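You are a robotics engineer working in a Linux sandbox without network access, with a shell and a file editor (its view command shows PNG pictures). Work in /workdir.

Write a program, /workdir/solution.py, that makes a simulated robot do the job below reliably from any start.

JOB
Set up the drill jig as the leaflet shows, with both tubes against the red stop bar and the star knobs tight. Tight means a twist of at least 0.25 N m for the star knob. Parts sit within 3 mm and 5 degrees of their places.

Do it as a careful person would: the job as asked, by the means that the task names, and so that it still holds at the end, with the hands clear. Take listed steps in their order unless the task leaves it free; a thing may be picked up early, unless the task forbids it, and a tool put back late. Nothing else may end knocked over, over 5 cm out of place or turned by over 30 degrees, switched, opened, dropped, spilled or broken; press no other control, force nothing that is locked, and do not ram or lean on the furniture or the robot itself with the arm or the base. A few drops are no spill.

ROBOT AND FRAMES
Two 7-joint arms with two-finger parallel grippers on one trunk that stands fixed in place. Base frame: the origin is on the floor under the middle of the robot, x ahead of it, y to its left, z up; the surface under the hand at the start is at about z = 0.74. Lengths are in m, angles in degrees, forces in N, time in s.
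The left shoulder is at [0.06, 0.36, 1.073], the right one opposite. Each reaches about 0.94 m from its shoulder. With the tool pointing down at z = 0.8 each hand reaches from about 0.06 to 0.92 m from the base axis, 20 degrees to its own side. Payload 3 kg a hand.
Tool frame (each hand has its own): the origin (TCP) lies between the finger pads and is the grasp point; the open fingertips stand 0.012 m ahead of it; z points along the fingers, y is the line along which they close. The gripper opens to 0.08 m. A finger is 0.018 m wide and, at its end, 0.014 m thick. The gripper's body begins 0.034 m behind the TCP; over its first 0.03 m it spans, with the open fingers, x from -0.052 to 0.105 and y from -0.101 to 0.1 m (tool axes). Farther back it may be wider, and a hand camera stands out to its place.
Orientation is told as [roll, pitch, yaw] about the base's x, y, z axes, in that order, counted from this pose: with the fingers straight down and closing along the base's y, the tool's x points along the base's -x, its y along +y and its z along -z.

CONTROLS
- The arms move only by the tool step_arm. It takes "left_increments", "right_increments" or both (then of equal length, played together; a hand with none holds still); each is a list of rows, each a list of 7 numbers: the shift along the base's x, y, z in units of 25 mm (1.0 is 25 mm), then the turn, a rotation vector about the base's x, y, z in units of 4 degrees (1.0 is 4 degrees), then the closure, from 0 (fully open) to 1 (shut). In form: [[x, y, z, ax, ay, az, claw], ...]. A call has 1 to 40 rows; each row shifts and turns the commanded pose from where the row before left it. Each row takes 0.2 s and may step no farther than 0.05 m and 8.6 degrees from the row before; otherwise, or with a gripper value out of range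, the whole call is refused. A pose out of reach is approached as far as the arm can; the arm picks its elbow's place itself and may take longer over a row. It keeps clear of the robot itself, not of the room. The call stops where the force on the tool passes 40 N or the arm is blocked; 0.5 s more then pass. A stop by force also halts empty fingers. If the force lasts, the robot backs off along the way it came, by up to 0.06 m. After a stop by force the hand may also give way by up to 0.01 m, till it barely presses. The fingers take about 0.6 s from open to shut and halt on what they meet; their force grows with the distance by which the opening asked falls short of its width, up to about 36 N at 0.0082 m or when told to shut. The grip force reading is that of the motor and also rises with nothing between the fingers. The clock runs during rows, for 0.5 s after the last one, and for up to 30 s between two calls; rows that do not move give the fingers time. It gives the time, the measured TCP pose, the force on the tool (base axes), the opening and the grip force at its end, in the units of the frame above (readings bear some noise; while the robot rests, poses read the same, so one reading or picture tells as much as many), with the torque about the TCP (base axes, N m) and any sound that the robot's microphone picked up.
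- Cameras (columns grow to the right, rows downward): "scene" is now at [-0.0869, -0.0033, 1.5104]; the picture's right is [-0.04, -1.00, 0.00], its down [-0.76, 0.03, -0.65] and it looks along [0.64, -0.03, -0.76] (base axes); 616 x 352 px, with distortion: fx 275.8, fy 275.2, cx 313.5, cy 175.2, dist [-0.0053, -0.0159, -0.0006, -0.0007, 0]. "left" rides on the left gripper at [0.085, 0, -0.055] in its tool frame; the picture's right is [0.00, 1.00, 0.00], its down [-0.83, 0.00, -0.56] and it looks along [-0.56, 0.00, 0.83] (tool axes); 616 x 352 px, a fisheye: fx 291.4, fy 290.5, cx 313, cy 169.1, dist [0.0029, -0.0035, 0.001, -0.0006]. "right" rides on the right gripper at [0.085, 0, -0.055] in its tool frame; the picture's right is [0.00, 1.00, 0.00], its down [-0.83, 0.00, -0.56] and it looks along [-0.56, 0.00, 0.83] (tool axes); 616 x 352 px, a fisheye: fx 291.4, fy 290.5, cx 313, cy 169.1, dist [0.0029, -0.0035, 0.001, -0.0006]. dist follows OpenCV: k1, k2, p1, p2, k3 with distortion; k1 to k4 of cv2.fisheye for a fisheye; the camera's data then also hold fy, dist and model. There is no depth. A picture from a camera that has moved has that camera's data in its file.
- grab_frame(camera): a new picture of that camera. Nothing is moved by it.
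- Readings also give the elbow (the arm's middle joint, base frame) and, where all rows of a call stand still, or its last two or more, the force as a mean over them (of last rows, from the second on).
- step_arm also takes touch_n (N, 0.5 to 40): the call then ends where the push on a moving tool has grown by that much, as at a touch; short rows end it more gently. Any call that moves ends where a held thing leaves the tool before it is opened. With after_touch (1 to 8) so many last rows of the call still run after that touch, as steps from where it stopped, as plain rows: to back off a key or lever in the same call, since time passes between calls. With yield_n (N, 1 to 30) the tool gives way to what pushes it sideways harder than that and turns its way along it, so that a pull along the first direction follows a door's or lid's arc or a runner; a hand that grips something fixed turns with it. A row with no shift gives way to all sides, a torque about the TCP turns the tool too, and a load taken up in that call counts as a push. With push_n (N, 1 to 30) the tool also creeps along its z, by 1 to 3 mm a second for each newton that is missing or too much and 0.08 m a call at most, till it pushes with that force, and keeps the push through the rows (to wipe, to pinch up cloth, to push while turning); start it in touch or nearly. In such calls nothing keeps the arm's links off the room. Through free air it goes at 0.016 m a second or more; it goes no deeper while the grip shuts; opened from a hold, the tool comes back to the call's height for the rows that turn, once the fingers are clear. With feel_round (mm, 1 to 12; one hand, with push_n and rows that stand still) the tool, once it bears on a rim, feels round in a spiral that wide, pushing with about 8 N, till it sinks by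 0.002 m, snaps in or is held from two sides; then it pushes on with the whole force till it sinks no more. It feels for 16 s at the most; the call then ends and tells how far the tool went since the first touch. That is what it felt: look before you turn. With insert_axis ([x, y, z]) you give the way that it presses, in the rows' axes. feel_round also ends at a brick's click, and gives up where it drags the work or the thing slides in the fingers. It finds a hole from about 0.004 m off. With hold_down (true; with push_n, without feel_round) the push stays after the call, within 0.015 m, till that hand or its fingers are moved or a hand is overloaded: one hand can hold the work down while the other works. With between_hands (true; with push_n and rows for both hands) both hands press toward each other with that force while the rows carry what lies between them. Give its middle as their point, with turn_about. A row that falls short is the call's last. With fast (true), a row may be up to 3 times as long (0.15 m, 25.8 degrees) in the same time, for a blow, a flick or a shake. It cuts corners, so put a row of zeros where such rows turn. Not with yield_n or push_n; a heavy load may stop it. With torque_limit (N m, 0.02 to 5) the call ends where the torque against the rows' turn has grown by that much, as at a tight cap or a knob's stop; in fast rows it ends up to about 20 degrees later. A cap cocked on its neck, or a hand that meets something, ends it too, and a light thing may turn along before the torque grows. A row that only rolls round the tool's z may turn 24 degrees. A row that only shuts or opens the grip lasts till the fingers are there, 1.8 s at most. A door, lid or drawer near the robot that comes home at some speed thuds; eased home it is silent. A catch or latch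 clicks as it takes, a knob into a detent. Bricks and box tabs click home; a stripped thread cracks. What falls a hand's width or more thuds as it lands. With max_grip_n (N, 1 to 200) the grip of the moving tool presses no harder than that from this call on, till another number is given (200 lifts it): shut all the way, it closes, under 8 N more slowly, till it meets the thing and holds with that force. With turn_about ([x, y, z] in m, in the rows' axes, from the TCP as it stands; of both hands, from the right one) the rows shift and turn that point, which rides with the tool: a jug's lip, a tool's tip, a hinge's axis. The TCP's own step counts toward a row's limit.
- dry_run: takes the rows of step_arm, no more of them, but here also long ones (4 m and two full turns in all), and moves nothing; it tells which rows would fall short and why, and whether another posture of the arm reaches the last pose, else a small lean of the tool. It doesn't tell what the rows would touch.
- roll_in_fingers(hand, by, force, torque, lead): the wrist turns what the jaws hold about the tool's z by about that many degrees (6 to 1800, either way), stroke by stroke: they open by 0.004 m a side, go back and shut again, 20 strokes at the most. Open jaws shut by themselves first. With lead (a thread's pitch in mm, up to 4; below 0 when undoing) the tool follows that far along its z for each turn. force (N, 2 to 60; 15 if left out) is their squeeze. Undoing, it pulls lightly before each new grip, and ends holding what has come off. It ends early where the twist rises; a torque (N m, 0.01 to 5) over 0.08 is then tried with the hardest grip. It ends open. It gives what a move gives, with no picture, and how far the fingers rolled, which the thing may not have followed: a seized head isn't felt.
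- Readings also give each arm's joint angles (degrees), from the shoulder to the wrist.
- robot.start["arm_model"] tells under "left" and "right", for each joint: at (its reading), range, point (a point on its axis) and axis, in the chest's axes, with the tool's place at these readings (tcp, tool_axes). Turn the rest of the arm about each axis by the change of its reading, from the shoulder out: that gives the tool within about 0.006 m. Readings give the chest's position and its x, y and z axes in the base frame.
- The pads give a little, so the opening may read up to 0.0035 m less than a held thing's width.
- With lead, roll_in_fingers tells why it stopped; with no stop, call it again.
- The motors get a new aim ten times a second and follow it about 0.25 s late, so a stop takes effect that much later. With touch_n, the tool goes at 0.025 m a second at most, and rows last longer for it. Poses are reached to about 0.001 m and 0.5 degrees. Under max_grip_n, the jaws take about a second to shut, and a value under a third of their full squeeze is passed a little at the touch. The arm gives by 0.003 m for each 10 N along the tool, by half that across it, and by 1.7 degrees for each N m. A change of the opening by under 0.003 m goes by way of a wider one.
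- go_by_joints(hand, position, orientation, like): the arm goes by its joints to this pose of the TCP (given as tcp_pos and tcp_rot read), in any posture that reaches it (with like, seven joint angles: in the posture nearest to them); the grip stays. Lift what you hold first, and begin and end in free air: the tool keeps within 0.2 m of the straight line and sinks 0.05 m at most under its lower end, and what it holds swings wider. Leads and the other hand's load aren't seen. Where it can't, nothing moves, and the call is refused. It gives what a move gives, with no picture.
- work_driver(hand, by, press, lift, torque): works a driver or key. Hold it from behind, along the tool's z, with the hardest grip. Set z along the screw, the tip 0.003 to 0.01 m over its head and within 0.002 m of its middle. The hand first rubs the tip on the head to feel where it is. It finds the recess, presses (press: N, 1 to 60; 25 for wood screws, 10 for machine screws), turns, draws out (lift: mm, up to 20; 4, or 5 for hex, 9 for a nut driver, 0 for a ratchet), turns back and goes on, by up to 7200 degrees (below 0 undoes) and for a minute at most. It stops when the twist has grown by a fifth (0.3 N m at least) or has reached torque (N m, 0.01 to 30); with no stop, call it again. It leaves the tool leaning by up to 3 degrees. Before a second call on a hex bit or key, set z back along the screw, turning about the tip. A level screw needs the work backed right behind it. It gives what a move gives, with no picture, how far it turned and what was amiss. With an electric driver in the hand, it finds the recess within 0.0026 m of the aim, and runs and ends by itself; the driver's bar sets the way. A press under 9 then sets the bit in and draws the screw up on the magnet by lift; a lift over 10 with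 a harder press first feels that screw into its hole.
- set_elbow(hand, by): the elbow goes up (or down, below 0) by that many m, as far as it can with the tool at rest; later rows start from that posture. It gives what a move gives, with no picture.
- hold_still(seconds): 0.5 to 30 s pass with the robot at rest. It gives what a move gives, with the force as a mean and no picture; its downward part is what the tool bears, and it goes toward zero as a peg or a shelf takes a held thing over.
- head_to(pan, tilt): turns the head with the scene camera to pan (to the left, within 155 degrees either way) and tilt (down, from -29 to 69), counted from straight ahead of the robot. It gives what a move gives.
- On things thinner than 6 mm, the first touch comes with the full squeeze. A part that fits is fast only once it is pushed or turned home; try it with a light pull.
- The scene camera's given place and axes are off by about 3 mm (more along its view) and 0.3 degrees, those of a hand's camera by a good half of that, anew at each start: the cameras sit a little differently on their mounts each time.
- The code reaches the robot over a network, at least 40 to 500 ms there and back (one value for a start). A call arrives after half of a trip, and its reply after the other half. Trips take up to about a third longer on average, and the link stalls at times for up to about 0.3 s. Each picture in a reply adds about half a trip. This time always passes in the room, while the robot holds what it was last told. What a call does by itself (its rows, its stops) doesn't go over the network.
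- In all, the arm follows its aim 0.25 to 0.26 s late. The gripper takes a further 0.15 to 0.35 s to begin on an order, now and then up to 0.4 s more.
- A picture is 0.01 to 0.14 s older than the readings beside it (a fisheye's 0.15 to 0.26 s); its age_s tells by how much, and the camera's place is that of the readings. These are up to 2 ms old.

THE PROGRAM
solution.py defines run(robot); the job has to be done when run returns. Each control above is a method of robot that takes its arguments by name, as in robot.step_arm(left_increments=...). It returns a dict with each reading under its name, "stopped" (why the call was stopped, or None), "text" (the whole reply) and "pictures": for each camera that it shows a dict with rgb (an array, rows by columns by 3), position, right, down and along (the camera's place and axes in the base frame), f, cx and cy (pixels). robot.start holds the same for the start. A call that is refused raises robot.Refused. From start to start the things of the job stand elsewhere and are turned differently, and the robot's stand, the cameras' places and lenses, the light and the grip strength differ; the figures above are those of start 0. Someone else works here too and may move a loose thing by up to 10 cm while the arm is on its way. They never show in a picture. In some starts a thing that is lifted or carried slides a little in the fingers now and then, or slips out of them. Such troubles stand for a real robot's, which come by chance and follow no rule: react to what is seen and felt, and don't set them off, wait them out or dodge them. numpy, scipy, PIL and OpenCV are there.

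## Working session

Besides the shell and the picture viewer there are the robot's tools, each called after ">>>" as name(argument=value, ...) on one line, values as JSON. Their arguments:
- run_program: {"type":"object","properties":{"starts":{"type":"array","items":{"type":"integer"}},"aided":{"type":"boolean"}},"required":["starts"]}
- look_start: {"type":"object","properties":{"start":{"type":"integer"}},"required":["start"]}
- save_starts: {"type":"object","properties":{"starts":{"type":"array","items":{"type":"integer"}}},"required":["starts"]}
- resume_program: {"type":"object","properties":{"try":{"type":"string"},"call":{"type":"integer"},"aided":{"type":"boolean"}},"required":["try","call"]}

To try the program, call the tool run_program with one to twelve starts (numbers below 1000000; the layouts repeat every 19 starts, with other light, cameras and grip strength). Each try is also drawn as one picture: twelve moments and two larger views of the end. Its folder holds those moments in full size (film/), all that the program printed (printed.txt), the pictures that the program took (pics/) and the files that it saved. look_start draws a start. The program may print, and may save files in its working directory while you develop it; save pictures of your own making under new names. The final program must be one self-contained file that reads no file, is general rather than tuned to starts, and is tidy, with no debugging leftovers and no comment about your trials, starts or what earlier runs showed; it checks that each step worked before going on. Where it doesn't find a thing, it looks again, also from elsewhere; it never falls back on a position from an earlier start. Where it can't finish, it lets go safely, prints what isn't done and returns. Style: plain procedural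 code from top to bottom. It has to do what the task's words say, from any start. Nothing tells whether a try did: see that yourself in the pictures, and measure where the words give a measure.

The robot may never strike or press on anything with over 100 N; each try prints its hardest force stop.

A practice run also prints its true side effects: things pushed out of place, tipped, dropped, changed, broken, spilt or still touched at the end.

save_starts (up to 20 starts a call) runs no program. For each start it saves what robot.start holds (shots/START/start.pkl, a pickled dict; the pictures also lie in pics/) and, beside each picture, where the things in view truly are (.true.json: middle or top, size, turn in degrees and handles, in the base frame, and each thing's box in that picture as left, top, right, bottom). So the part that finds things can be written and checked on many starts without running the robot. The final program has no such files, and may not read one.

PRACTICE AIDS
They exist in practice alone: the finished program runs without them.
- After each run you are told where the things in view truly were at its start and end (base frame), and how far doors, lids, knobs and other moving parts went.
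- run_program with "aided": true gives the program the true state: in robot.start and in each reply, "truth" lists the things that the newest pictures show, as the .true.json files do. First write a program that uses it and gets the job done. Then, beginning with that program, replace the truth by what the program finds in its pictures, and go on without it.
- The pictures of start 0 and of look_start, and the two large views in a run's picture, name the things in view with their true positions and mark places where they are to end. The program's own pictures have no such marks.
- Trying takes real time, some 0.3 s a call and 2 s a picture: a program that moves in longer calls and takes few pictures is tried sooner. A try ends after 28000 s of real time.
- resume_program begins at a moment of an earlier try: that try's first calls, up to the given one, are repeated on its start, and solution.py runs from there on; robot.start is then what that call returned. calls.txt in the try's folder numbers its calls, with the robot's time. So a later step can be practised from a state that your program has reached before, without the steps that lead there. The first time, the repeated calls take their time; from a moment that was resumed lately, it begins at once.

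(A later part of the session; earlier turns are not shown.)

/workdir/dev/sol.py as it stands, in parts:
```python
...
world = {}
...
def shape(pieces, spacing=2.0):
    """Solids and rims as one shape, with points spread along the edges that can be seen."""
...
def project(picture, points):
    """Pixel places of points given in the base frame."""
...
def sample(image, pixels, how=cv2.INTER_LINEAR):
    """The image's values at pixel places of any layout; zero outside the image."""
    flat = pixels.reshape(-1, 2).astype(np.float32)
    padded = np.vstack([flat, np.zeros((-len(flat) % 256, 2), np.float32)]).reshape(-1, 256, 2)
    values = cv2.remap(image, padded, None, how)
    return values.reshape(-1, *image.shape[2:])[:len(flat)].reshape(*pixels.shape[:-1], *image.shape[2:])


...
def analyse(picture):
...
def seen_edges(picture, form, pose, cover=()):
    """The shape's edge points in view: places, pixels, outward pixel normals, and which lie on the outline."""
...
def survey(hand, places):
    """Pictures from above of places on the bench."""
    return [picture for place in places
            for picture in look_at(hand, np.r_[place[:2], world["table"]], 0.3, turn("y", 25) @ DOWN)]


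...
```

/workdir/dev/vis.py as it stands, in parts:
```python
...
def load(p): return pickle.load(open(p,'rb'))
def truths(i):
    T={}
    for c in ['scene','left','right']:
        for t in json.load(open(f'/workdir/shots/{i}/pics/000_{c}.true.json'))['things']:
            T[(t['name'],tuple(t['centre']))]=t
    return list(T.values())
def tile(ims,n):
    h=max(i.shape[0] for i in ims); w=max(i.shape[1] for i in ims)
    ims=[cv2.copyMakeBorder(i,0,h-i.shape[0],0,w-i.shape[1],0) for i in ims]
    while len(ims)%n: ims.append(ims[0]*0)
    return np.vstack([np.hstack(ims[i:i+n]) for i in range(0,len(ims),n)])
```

>>> run_program(starts=[11,12,13,14,15,16,17,18])

```text
start 11: the program ran to its end; ended at 114 s after 65 calls; force stops 0; side effects: none; picture: runs/012_start11/film.png
truly, at the start (base frame, m): tube saddle middle [0.558, 0.358, 0.755], turned 94.0 degrees; tube saddle middle [0.44, 0.117, 0.755], turned 57.0 degrees; tube saddle middle [0.777, 0.51, 0.755], turned 55.0 degrees; tube saddle middle [0.604, 0.238, 0.755], turned 106.0 degrees; stop bar middle [0.755, 0.153, 0.762], turned 16.0 degrees; undrilled tube middle [0.515, -0.197, 0.757], turned 92.0 degrees; undrilled tube middle [0.7, -0.25, 0.77], turned -90.0 degrees; clamp strap middle [0.453, 0.279, 0.748], turned 9.0 degrees; drill bush middle [0.49, 0.178, 0.751], turned 176.0 degrees; drill bush middle [0.605, -0.392, 0.751], turned 0.0 degrees; clamp strap middle [0.568, 0.54, 0.748], turned -136.0 degrees; drill bush middle [0.468, -0.052, 0.751], turned -144.0 degrees; drill bush middle [0.425, -0.041, 0.751], turned 9.0 degrees; star knob middle [0.398, -0.16, 0.758], turned 65.0 degrees; star knob middle [0.462, -0.256, 0.758], turned -140.0 degrees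; leaflet middle [0.933, -0.014, 0.873], turned -94.0 degrees
truly, at the end (base frame, m): tube saddle middle [0.558, 0.358, 0.755], turned 94.0 degrees; tube saddle middle [0.44, 0.117, 0.755], turned 57.0 degrees; tube saddle middle [0.777, 0.51, 0.755], turned 55.0 degrees; tube saddle middle [0.604, 0.238, 0.755], turned 106.0 degrees; stop bar middle [0.755, 0.153, 0.762], turned 16.0 degrees; undrilled tube middle [0.515, -0.197, 0.757], turned 92.0 degrees; undrilled tube middle [0.7, -0.25, 0.77], turned -90.0 degrees; clamp strap middle [0.453, 0.279, 0.748], turned 9.0 degrees; drill bush middle [0.49, 0.178, 0.751], turned 176.0 degrees; drill bush middle [0.605, -0.392, 0.751], turned 0.0 degrees; clamp strap middle [0.568, 0.54, 0.748], turned -136.0 degrees; drill bush middle [0.468, -0.052, 0.751], turned -144.0 degrees; drill bush middle [0.425, -0.041, 0.751], turned 9.0 degrees; star knob middle [0.398, -0.16, 0.758], turned 65.0 degrees; star knob middle [0.462, -0.256, 0.758], turned -140.0 degrees
rough [613.2  50.8 756. ] 0.050925770260275435
left [621.1  50.9 755.2] -0.03 [-0.1  0.1 -0.8] [0.   0.04 0.03]
survey 4 55.9
right [619.5  49.7 754. ] 0.13 [0.7 1.2 3.7] [-0.08 -0.03 -0.01]
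survey 4 113.3

start 12: the program ran to its end; ended at 108 s after 65 calls; force stops 0; side effects: none; picture: runs/012_start12/film.png
truly, at the start (base frame, m): tube saddle middle [0.513, 0.313, 0.755], turned -144.0 degrees; tube saddle middle [0.596, 0.332, 0.755], turned 87.0 degrees; tube saddle middle [0.376, -0.042, 0.755], turned -80.0 degrees; tube saddle middle [0.381, 0.214, 0.755], turned 5.0 degrees; stop bar middle [0.669, 0.19, 0.762], turned 89.0 degrees; undrilled tube middle [0.59, -0.3, 0.77], turned -90.0 degrees; undrilled tube middle [0.65, -0.3, 0.77], turned -90.0 degrees; clamp strap middle [0.702, 0.054, 0.748], turned -158.0 degrees; drill bush middle [0.515, -0.486, 0.751], turned -172.0 degrees; drill bush middle [0.438, -0.407, 0.749], turned -176.0 degrees; clamp strap middle [0.777, 0.32, 0.748], turned -9.0 degrees; drill bush middle [0.419, 0.002, 0.751], turned -76.0 degrees; drill bush middle [0.47, -0.159, 0.751], turned -108.0 degrees; star knob middle [0.449, -0.25, 0.763], turned -90.0 degrees; star knob middle [0.574, -0.496, 0.758], turned -105.0 degrees
truly, at the end (base frame, m): tube saddle middle [0.513, 0.313, 0.755], turned -144.0 degrees; tube saddle middle [0.596, 0.332, 0.755], turned 87.0 degrees; tube saddle middle [0.376, -0.042, 0.755], turned -80.0 degrees; tube saddle middle [0.381, 0.214, 0.755], turned 5.0 degrees; stop bar middle [0.669, 0.19, 0.762], turned 89.0 degrees; undrilled tube middle [0.59, -0.3, 0.77], turned -90.0 degrees; undrilled tube middle [0.65, -0.3, 0.77], turned -90.0 degrees; clamp strap middle [0.702, 0.054, 0.748], turned -158.0 degrees; drill bush middle [0.515, -0.486, 0.751], turned -172.0 degrees; drill bush middle [0.438, -0.407, 0.749], turned -176.0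 degrees; clamp strap middle [0.777, 0.32, 0.748], turned -9.0 degrees; drill bush middle [0.419, 0.002, 0.751], turned -76.0 degrees; drill bush middle [0.47, -0.159, 0.751], turned -108.0 degrees; star knob middle [0.449, -0.25, 0.763], turned -90.0 degrees; star knob middle [0.574, -0.496, 0.758], turned -105.0 degrees
rough [568.2   4.5 756. ] 0.3298532832719839
left [5.707e+02 4.000e-01 7.542e+02] -0.01 [-0.6  0.6  0.3] [0.02 0.02 0.01]
survey 4 53.2
right [569.7  -0.9 751.2] 0.16 [ 0.3 -0.   0.7] [-0.05  0.01  0.  ]
survey 4 107.5

start 13: the program ran to its end; ended at 102 s after 65 calls; force stops 0; side effects: none; picture: runs/012_start13/film.png
truly, at the start (base frame, m): tube saddle middle [0.728, 0.129, 0.755], turned 30.0 degrees; tube saddle middle [0.603, 0.298, 0.755], turned -174.0 degrees; tube saddle middle [0.838, 0.398, 0.755], turned -160.0 degrees; tube saddle middle [0.595, 0.448, 0.755], turned -26.0 degrees; stop bar middle [0.764, 0.282, 0.762], turned 20.0 degrees; undrilled tube middle [0.64, -0.2, 0.77], turned -90.0 degrees; undrilled tube middle [0.7, -0.2, 0.77], turned -90.0 degrees; clamp strap middle [0.517, 0.302, 0.748], turned 123.0 degrees; drill bush middle [0.403, -0.053, 0.751], turned -28.0 degrees; drill bush middle [0.452, 0.2, 0.751], turned -101.0 degrees; clamp strap middle [0.637, 0.609, 0.748], turned -145.0 degrees; drill bush middle [0.5, -0.219, 0.756], turned 37.0 degrees; drill bush middle [0.463, 0.023, 0.751], turned -141.0 degrees; star knob middle [0.427, -0.169, 0.758], turned 28.0 degrees; star knob middle [0.507, -0.335, 0.758], turned -12.0 degrees
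truly, at the end (base frame, m): tube saddle middle [0.728, 0.129, 0.755], turned 30.0 degrees; tube saddle middle [0.603, 0.298, 0.755], turned -174.0 degrees; tube saddle middle [0.838, 0.398, 0.755], turned -160.0 degrees; tube saddle middle [0.595, 0.448, 0.755], turned -26.0 degrees; stop bar middle [0.764, 0.282, 0.762], turned 20.0 degrees; undrilled tube middle [0.64, -0.2, 0.77], turned -90.0 degrees; undrilled tube middle [0.7, -0.2, 0.77], turned -90.0 degrees; clamp strap middle [0.517, 0.302, 0.748], turned 123.0 degrees; drill bush middle [0.403, -0.053, 0.751], turned -28.0 degrees; drill bush middle [0.452, 0.2, 0.751], turned -101.0 degrees; clamp strap middle [0.637, 0.609, 0.748], turned -145.0 degrees; drill bush middle [0.5, -0.219, 0.756], turned 37.0 degrees; drill bush middle [0.463, 0.023, 0.751], turned -141.0 degrees; star knob middle [0.427, -0.169, 0.758], turned 28.0 degrees; star knob middle [0.507, -0.335, 0.758], turned -12.0 degrees
rough [615.5 104.5 756. ] 0.27052017367699105
left [621.  100.2 755. ] 0.01 [1.1 0.1 0.2] [0.06 0.07 0.03]
survey 4 52.1
right [619.6 100.1 756. ] -0.18 [0.2 1.1 2.4] [-0.03 -0.03 -0.02]
survey 4 101.9

start 14: the program ran to its end; ended at 95 s after 65 calls; force stops 0; side effects: none; picture: runs/012_start14/film.png
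truly, at the start (base frame, m): tube saddle middle [0.636, 0.324, 0.755], turned -37.0 degrees; tube saddle middle [0.56, 0.385, 0.755], turned -10.0 degrees; tube saddle middle [0.592, 0.58, 0.755], turned 57.0 degrees; tube saddle middle [0.653, 0.411, 0.755], turned -14.0 degrees; stop bar middle [0.774, 0.107, 0.762], turned 20.0 degrees; undrilled tube middle [0.64, -0.2, 0.77], turned -90.0 degrees; undrilled tube middle [0.783, -0.232, 0.755], turned 126.0 degrees; clamp strap middle [0.47, 0.197, 0.748], turned -114.0 degrees; drill bush middle [0.418, 0.058, 0.751], turned 5.0 degrees; drill bush middle [0.684, -0.055, 0.751], turned 73.0 degrees; clamp strap middle [0.558, 0.47, 0.748], turned 74.0 degrees; drill bush middle [0.47, 0.117, 0.751], turned 179.0 degrees; drill bush middle [0.512, -0.03, 0.749], turned 89.0 degrees; star knob middle [0.448, -0.077, 0.758], turned -106.0 degrees; star knob middle [0.465, -0.214, 0.758], turned -175.0 degrees
truly, at the end (base frame, m): tube saddle middle [0.636, 0.324, 0.755], turned -37.0 degrees; tube saddle middle [0.56, 0.385, 0.755], turned -10.0 degrees; tube saddle middle [0.592, 0.58, 0.755], turned 57.0 degrees; tube saddle middle [0.653, 0.411, 0.755], turned -14.0 degrees; stop bar middle [0.774, 0.107, 0.762], turned 20.0 degrees; undrilled tube middle [0.64, -0.2, 0.77], turned -90.0 degrees; undrilled tube middle [0.783, -0.232, 0.755], turned 126.0 degrees; clamp strap middle [0.47, 0.197, 0.748], turned -114.0 degrees; drill bush middle [0.418, 0.058, 0.751], turned 5.0 degrees; drill bush middle [0.684, -0.055, 0.751], turned 73.0 degrees; clamp strap middle [0.558, 0.47, 0.748], turned 74.0 degrees; drill bush middle [0.47, 0.117, 0.751], turned 179.0 degrees; drill bush middle [0.512,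 -0.03, 0.749], turned 89.0 degrees; star knob middle [0.448, -0.077, 0.758], turned -106.0 degrees; star knob middle [0.465, -0.214, 0.758], turned -175.0 degrees
rough [622.8  94.6 756. ] 0.02201829905699224
left [621.1 100.8 753.2] -0.17 [ 0.1  2.1 -3. ] [-0.02 -0.04  0.  ]
survey 4 47.6
right [619.3 100.2 755.2] -0.13 [-0.8 -1.9 -1.3] [ 0.05 -0.03 -0.01]
survey 4 94.7

start 15: the program ran to its end; ended at 95 s after 65 calls; force stops 0; side effects: none; picture: runs/012_start15/film.png
truly, at the start (base frame, m): tube saddle middle [0.75, 0.374, 0.755], turned 26.0 degrees; tube saddle middle [0.428, 0.373, 0.755], turned -52.0 degrees; tube saddle middle [0.755, 0.19, 0.755], turned -16.0 degrees; tube saddle middle [0.526, 0.216, 0.755], turned 159.0 degrees; stop bar middle [0.657, 0.278, 0.762], turned 79.0 degrees; undrilled tube middle [0.64, -0.25, 0.77], turned -90.0 degrees; undrilled tube middle [0.766, -0.314, 0.752], turned 44.0 degrees; clamp strap middle [0.556, 0.352, 0.748], turned -117.0 degrees; drill bush middle [0.439, 0.136, 0.751], turned -178.0 degrees; drill bush middle [0.783, -0.157, 0.751], turned 18.0 degrees; clamp strap middle [0.531, 0.532, 0.748], turned -126.0 degrees; drill bush middle [0.777, -0.051, 0.751], turned -79.0 degrees; drill bush middle [0.512, -0.088, 0.749], turned 93.0 degrees; star knob middle [0.499, -0.2, 0.763], turned -90.0 degrees; star knob middle [0.494, -0.381, 0.758], turned -140.0 degrees; leaflet middle [0.917, 0.06, 0.873], turned -89.0 degrees
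truly, at the end (base frame, m): tube saddle middle [0.75, 0.374, 0.755], turned 26.0 degrees; tube saddle middle [0.428, 0.373, 0.755], turned -52.0 degrees; tube saddle middle [0.755, 0.19, 0.755], turned -16.0 degrees; tube saddle middle [0.526, 0.216, 0.755], turned 159.0 degrees; stop bar middle [0.657, 0.278, 0.762], turned 79.0 degrees; undrilled tube middle [0.64, -0.25, 0.77], turned -90.0 degrees; undrilled tube middle [0.766, -0.314, 0.752], turned 44.0 degrees; clamp strap middle [0.556, 0.352, 0.748], turned -117.0 degrees; drill bush middle [0.439, 0.136, 0.751], turned -178.0 degrees; drill bush middle [0.783, -0.157, 0.751], turned 18.0 degrees; clamp strap middle [0.531, 0.532, 0.748], turned -126.0 degrees; drill bush middle [0.512, -0.088, 0.749], turned 93.0 degrees; star knob middle [0.499, -0.2, 0.763], turned -90.0 degrees; star knob middle [0.494, -0.381, 0.758], turned -140.0 degrees
rough [614.5  56.6 756. ] -0.1867862283335156
left [619.8  51.7 754.9] 0.01 [-0.8  0.2 -2.3] [ 0.01 -0.03  0.  ]
survey 4 47.0
right [619.7  49.9 752.3] 0.02 [-1.2 -0.9 -3.4] [-0.   -0.05 -0.02]
survey 4 94.8

start 16: the program ran to its end; ended at 97 s after 65 calls; force stops 0; side effects: none; picture: runs/012_start16/film.png
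truly, at the start (base frame, m): tube saddle middle [0.765, -0.069, 0.755], turned 86.0 degrees; tube saddle middle [0.486, -0.011, 0.755], turned -67.0 degrees; tube saddle middle [0.534, 0.321, 0.755], turned 43.0 degrees; tube saddle middle [0.578, 0.463, 0.755], turned 159.0 degrees; stop bar middle [0.686, 0.23, 0.762], turned 71.0 degrees; undrilled tube middle [0.64, -0.3, 0.77], turned -90.0 degrees; undrilled tube middle [0.764, -0.335, 0.752], turned 91.0 degrees; clamp strap middle [0.466, 0.106, 0.748], turned 99.0 degrees; drill bush middle [0.48, -0.426, 0.751], turned -12.0 degrees; drill bush middle [0.723, -0.149, 0.751], turned 19.0 degrees; clamp strap middle [0.822, 0.299, 0.748], turned -152.0 degrees; drill bush middle [0.4, -0.241, 0.751], turned 18.0 degrees; drill bush middle [0.693, -0.338, 0.755], turned -161.0 degrees; star knob middle [0.499, -0.25, 0.763], turned -90.0 degrees; star knob middle [0.548, -0.404, 0.758], turned 49.0 degrees
truly, at the end (base frame, m): tube saddle middle [0.765, -0.069, 0.755], turned 86.0 degrees; tube saddle middle [0.486, -0.011, 0.755], turned -67.0 degrees; tube saddle middle [0.534, 0.321, 0.755], turned 43.0 degrees; tube saddle middle [0.578, 0.463, 0.755], turned 159.0 degrees; stop bar middle [0.686, 0.23, 0.762], turned 71.0 degrees; undrilled tube middle [0.64, -0.3, 0.77], turned -90.0 degrees; undrilled tube middle [0.764, -0.335, 0.752], turned 91.0 degrees; clamp strap middle [0.466, 0.106, 0.748], turned 99.0 degrees; drill bush middle [0.48, -0.426, 0.751], turned -12.0 degrees; drill bush middle [0.723, -0.149, 0.751], turned 19.0 degrees; clamp strap middle [0.822, 0.299, 0.748], turned -152.0 degrees; drill bush middle [0.4, -0.241, 0.751], turned 18.0 degrees; drill bush middle [0.693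, -0.338, 0.755], turned -161.0 degrees; star knob middle [0.499, -0.25, 0.763], turned -90.0 degrees; star knob middle [0.548, -0.404, 0.758], turned 49.0 degrees
rough [616.1   1.  756. ] -0.17537057008137202
left [618.6   1.1 755.2] -0.19 [ 0.6 -0.3 -0.5] [-0.03  0.04  0.02]
survey 4 49.0
right [620.5   0.8 752.9] 0.06 [ 0.7 -1.1 -2.9] [0.04 0.02 0.  ]
survey 4 97.2

start 17: the program ran to its end; ended at 131 s after 65 calls; force stops 0; side effects: none; picture: runs/012_start17/film.png
truly, at the start (base frame, m): tube saddle middle [0.478, -0.001, 0.755], turned -177.0 degrees; tube saddle middle [0.556, 0.346, 0.755], turned -83.0 degrees; tube saddle middle [0.598, 0.237, 0.755], turned -116.0 degrees; tube saddle middle [0.723, 0.444, 0.755], turned 147.0 degrees; stop bar middle [0.848, 0.068, 0.762], turned -176.0 degrees; undrilled tube middle [0.69, -0.25, 0.77], turned -90.0 degrees; undrilled tube middle [0.751, -0.351, 0.765], turned -88.0 degrees; clamp strap middle [0.834, 0.337, 0.748], turned 180.0 degrees; drill bush middle [0.537, 0.016, 0.751], turned -29.0 degrees; drill bush middle [0.498, -0.173, 0.751], turned -64.0 degrees; clamp strap middle [0.719, 0.276, 0.748], turned -36.0 degrees; drill bush middle [0.477, -0.262, 0.751], turned 33.0 degrees; drill bush middle [0.645, -0.255, 0.751], turned -50.0 degrees; star knob middle [0.49, -0.112, 0.758], turned 173.0 degrees; star knob middle [0.545, -0.239, 0.763], turned 91.0 degrees
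truly, at the end (base frame, m): tube saddle middle [0.478, -0.001, 0.755], turned -177.0 degrees; tube saddle middle [0.556, 0.346, 0.755], turned -83.0 degrees; tube saddle middle [0.598, 0.237, 0.755], turned -116.0 degrees; tube saddle middle [0.723, 0.444, 0.755], turned 147.0 degrees; stop bar middle [0.848, 0.068, 0.762], turned -176.0 degrees; undrilled tube middle [0.69, -0.25, 0.77], turned -90.0 degrees; undrilled tube middle [0.751, -0.351, 0.765], turned -88.0 degrees; clamp strap middle [0.834, 0.337, 0.748], turned 180.0 degrees; drill bush middle [0.537, 0.016, 0.751], turned -29.0 degrees; drill bush middle [0.498, -0.173, 0.751], turned -64.0 degrees; clamp strap middle [0.719, 0.276, 0.748], turned -36.0 degrees; drill bush middle [0.477, -0.262, 0.751], turned 33.0 degrees; drill bush middle [0.645, -0.255, 0.751], turned -50.0 degrees; star knob middle [0.49, -0.112, 0.758], turned 173.0 degrees; star knob middle [0.545, -0.239, 0.763], turned 91.0 degrees
rough [664.6  49.7 756. ] -0.01761997448300589
left [671.4  49.9 754.9] -0.02 [-0.6 -0.3  1.6] [-0.01  0.04  0.03]
survey 4 66.7
right [669.3  50.2 753.5] 0.11 [-0.4 -1.5  0.3] [-0.    0.05  0.03]
survey 4 129.7

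start 18: the program ran to its end; ended at 122 s after 65 calls; force stops 0; side effects: none; picture: runs/012_start18/film.png
truly, at the start (base frame, m): tube saddle middle [0.464, 0.104, 0.755], turned -150.0 degrees; tube saddle middle [0.509, 0.459, 0.755], turned -12.0 degrees; tube saddle middle [0.437, 0.281, 0.755], turned -76.0 degrees; tube saddle middle [0.471, 0.194, 0.755], turned 113.0 degrees; stop bar middle [0.756, 0.18, 0.762], turned 155.0 degrees; undrilled tube middle [0.64, -0.25, 0.77], turned -90.0 degrees; undrilled tube middle [0.7, -0.25, 0.77], turned -90.0 degrees; clamp strap middle [0.64, 0.496, 0.748], turned 106.0 degrees; drill bush middle [0.526, -0.144, 0.751], turned -12.0 degrees; drill bush middle [0.575, -0.132, 0.751], turned -35.0 degrees; clamp strap middle [0.6, 0.35, 0.748], turned -75.0 degrees; drill bush middle [0.756, -0.197, 0.751], turned -172.0 degrees; drill bush middle [0.41, -0.201, 0.751], turned -121.0 degrees; star knob middle [0.499, -0.2, 0.763], turned -90.0 degrees; star knob middle [0.535, -0.385, 0.758], turned -31.0 degrees
truly, at the end (base frame, m): tube saddle middle [0.464, 0.104, 0.755], turned -150.0 degrees; tube saddle middle [0.509, 0.459, 0.755], turned -12.0 degrees; tube saddle middle [0.437, 0.281, 0.755], turned -76.0 degrees; tube saddle middle [0.471, 0.194, 0.755], turned 113.0 degrees; stop bar middle [0.756, 0.18, 0.762], turned 155.0 degrees; undrilled tube middle [0.64, -0.25, 0.77], turned -90.0 degrees; undrilled tube middle [0.7, -0.25, 0.77], turned -90.0 degrees; clamp strap middle [0.64, 0.496, 0.748], turned 106.0 degrees; drill bush middle [0.526, -0.144, 0.751], turned -12.0 degrees; drill bush middle [0.575, -0.132, 0.751], turned -35.0 degrees; clamp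 strap middle [0.6, 0.35, 0.748], turned -75.0 degrees; drill bush middle [0.756, -0.197, 0.751], turned -172.0 degrees; drill bush middle [0.41, -0.201, 0.751], turned -121.0 degrees; star knob middle [0.499, -0.2, 0.763], turned -90.0 degrees; star knob middle [0.535, -0.385, 0.758], turned -31.0 degrees
rough [625.1  46.2 756. ] 0.05799839515504438
left [619.5  49.2 753.1] -0.15 [ 2.9  0.9 -5.7] [-0.01  0.02  0.01]
survey 4 60.1
right [620.1  50.8 754.8] -0.16 [ 1.5  0.4 -0.2] [ 0.02 -0.01 -0.01]
survey 4 121.6
```

```bash
cd /workdir && ls runs/012_start11 && cat > dev/data.py <<'E'
import sys,glob,pickle,numpy as np,cv2
sys.path.insert(0,'/workdir/dev')
import sol
from sol import *
import vis
def survey_data(i):
    f=sorted(glob.glob(f'/workdir/runs/01[012]_start{i}/survey.pkl'))[-1]
    d=pickle.load(open(f,'rb'))
    world.clear(); world.update(d['world'])
    return [analyse(p) for p in d['pics']]
def raw(p):
    return dict(p,position=p['pose'][:3,3],right=p['pose'][:3,0],down=p['pose'][:3,1],along=p['pose'][:3,2])
def draw(p,things,scale=2,crop=None,col=(0,255,0)):
    im=cv2.resize(np.ascontiguousarray(p['rgb'][:,:,::-1]),None,fx=scale,fy=scale,interpolation=cv2.INTER_CUBIC)
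    for form,pose in things:
        _,px,_,_=seen_edges(p,form,pose)
        for u,v in px: 
            if 0<=u<616 and 0<=v<352: im[int((v+.5)*scale)%im.shape[0],int((u+.5)*scale)%im.shape[1]]=col
    if crop is not None:
        c,r=crop; u,v=(project(p,np.array(c))+.5)*scale; r*=scale
        im=cv2.copyMakeBorder(im,r,r,r,r,0); u=int(np.clip(u,0,616*scale)); v=int(np.clip(v,0,352*scale)); im=im[v:v+2*r,u:u+2*r]
    return im
E
cat > dev/t8.py <<'E'
from data import *
for i in range(19):
    T=vis.truths(i); from collections import Counter
    print(i,dict(Counter(t['name'] for t in T)))
print(vis.truths(0)[0], vis.truths(0)[5])
pics=survey_data(4)
cv2.imwrite('/workdir/my/a.png',vis.tile([np.ascontiguousarray(p['rgb'][:,:,::-1]) for p in pics[1:]],3))
E
cd dev && python3 t8.py
```

```text
calls.txt
film
film.png
pics
printed.txt
solution.py
survey.pkl
0 {'tube saddle': 4, 'stop bar': 1, 'undrilled tube': 2, 'clamp strap': 2, 'drill bush': 4, 'star knob': 2}
1 {'tube saddle': 4, 'stop bar': 1, 'undrilled tube': 2, 'clamp strap': 2, 'drill bush': 4, 'star knob': 2}
2 {'tube saddle': 4, 'stop bar': 1, 'undrilled tube': 2, 'clamp strap': 2, 'drill bush': 4, 'star knob': 2}
3 {'tube saddle': 4, 'stop bar': 1, 'undrilled tube': 2, 'clamp strap': 2, 'drill bush': 4, 'star knob': 2, 'leaflet': 1}
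4 {'tube saddle': 4, 'stop bar': 1, 'undrilled tube': 2, 'clamp strap': 2, 'drill bush': 4, 'star knob': 2, 'leaflet': 1}
5 {'tube saddle': 4, 'stop bar': 1, 'undrilled tube': 2, 'clamp strap': 2, 'drill bush': 4, 'star knob': 2, 'leaflet': 1}
6 {'tube saddle': 4, 'stop bar': 1, 'undrilled tube': 2, 'clamp strap': 2, 'drill bush': 4, 'star knob': 2}
7 {'tube saddle': 4, 'stop bar': 1, 'undrilled tube': 2, 'clamp strap': 2, 'drill bush': 4, 'star knob': 2, 'leaflet': 1}
8 {'tube saddle': 4, 'stop bar': 1, 'undrilled tube': 2, 'clamp strap': 2, 'drill bush': 4, 'star knob': 2, 'leaflet': 1}
9 {'tube saddle': 4, 'stop bar': 1, 'undrilled tube': 2, 'clamp strap': 2, 'drill bush': 4, 'star knob': 2, 'leaflet': 1}
10 {'tube saddle': 4, 'stop bar': 1, 'undrilled tube': 2, 'clamp strap': 2, 'drill bush': 4, 'star knob': 2}
11 {'tube saddle': 4, 'stop bar': 1, 'undrilled tube': 2, 'clamp strap': 2, 'drill bush': 4, 'star knob': 2, 'leaflet': 1}
12 {'tube saddle': 4, 'stop bar': 1, 'undrilled tube': 2, 'clamp strap': 2, 'drill bush': 4, 'star knob': 2}
13 {'tube saddle': 4, 'stop bar': 1, 'undrilled tube': 2, 'clamp strap': 2, 'drill bush': 4, 'star knob': 2}
14 {'tube saddle': 4, 'stop bar': 1, 'undrilled tube': 2, 'clamp strap': 2, 'drill bush': 4, 'star knob': 2}
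15 {'tube saddle': 4, 'stop bar': 1, 'undrilled tube': 2, 'clamp strap': 2, 'drill bush': 4, 'star knob': 2, 'leaflet': 1}
16 {'tube saddle': 4, 'stop bar': 1, 'undrilled tube': 2, 'clamp strap': 2, 'drill bush': 4, 'star knob': 2}
17 {'tube saddle': 4, 'stop bar': 1, 'undrilled tube': 2, 'clamp strap': 2, 'drill bush': 4, 'star knob': 2}
18 {'tube saddle': 4, 'stop bar': 1, 'undrilled tube': 2, 'clamp strap': 2, 'drill bush': 4, 'star knob': 2}
{'name': 'tube saddle', 'centre': [0.458, 0.071, 0.755], 'size': [0.024, 0.055, 0.03], 'yaw': -23.0, 'tilt': 0, 'foot_top_z': [0.74, 0.77], 'box': [528, 54, 561, 86]} {'name': 'undrilled tube', 'centre': [0.64, -0.3, 0.77], 'size': [0.2, 0.025, 0.025], 'yaw': -90.0, 'tilt': 0, 'foot_top_z': [0.757, 0.782], 'box': [228, 165, 370, 183]}
```

View /workdir/my/a.png

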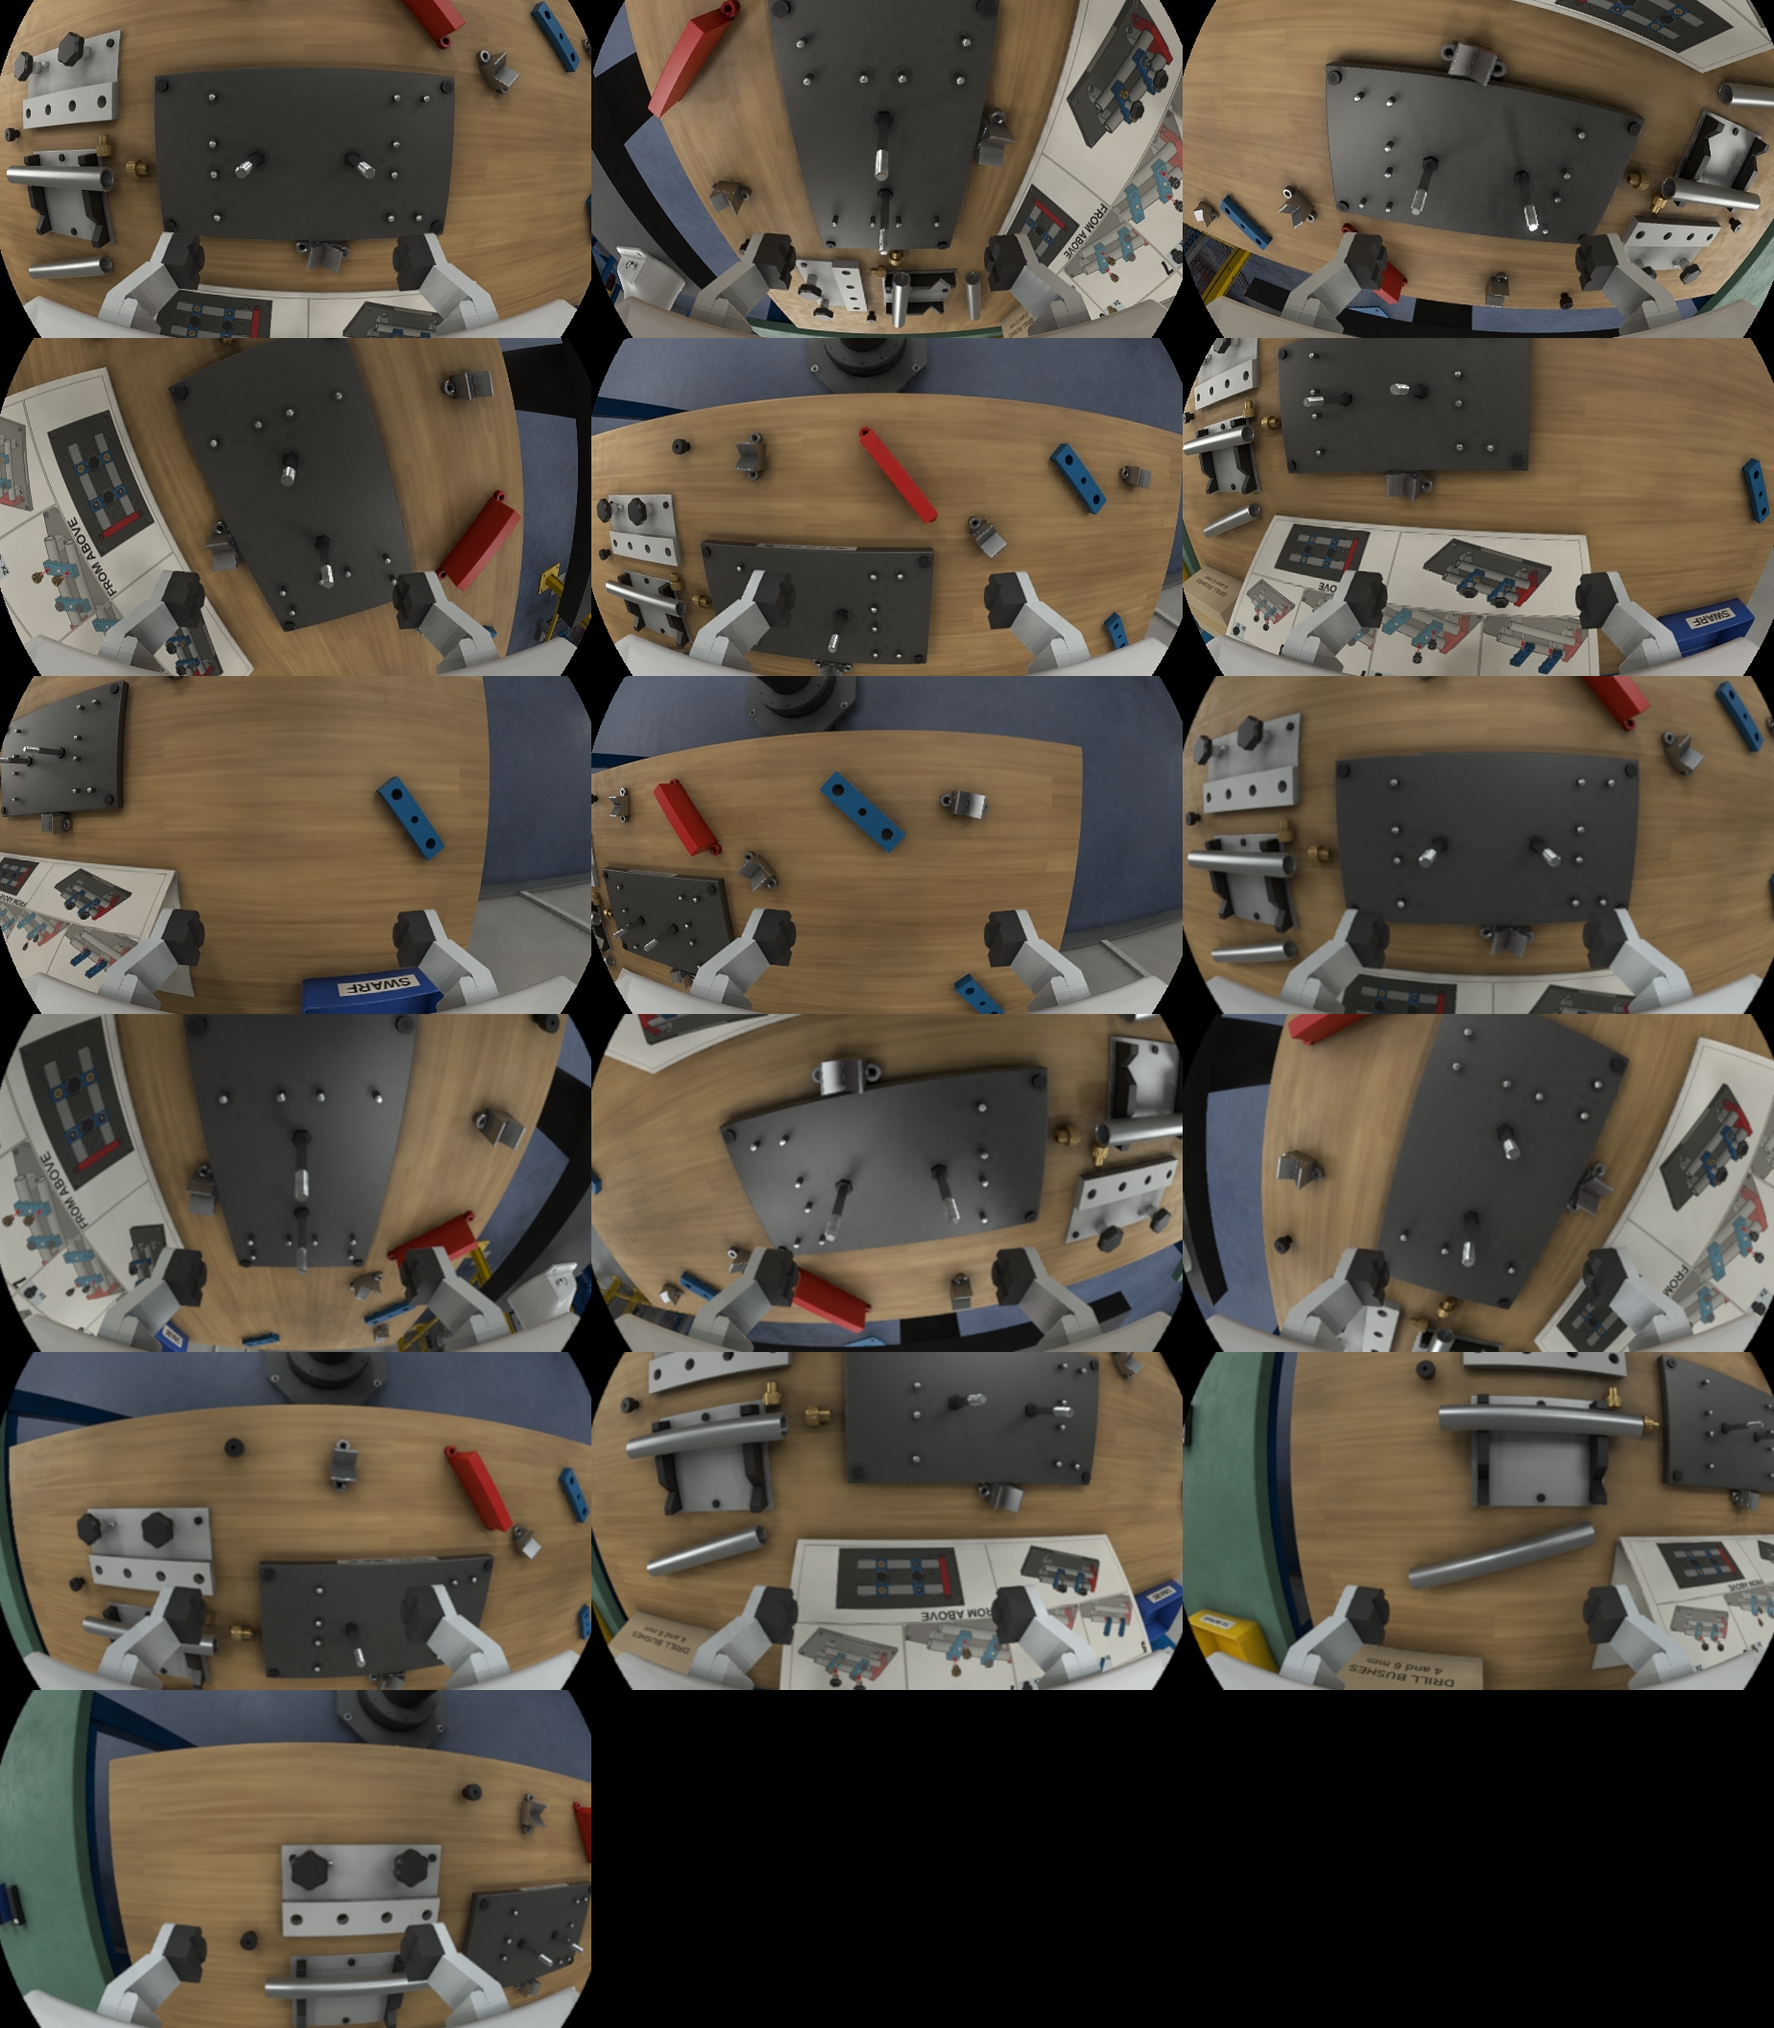

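```bash
cd /workdir/dev && cat > t9.py <<'E'
from data import *
ims=[]
for i in range(19):
    pics=survey_data(i); P=world['plate'][:3,3]
    best=None
    for k in (6,14):
        if k>=len(pics): continue
        p=pics[k]
        s=np.arange(0.20,-0.08,-0.001); y=np.arange(0.33,-0.27,-0.001)
        S,Y=np.meshgrid(s,y,indexing='ij')
        Q=np.stack([P[0]+0.22+S*0.5,P[1]+Y,0.74+S*0.866],-1)
        im=sample(np.ascontiguousarray(p['rgb'][:,:,::-1]),project(p,Q),cv2.INTER_CUBIC)
        best=im
        if k==14: break
    cv2.putText(best,str(i),(5,25),0,0.9,(0,255,0),2)
    ims.append(best[40:260,150:600].copy()); cv2.putText(ims[-1],str(i),(5,25),0,0.9,(0,255,0),2)
cv2.imwrite('/workdir/my/a.png',vis.tile(ims,4))
E
python3 t9.py
```

```text
(no output)
```

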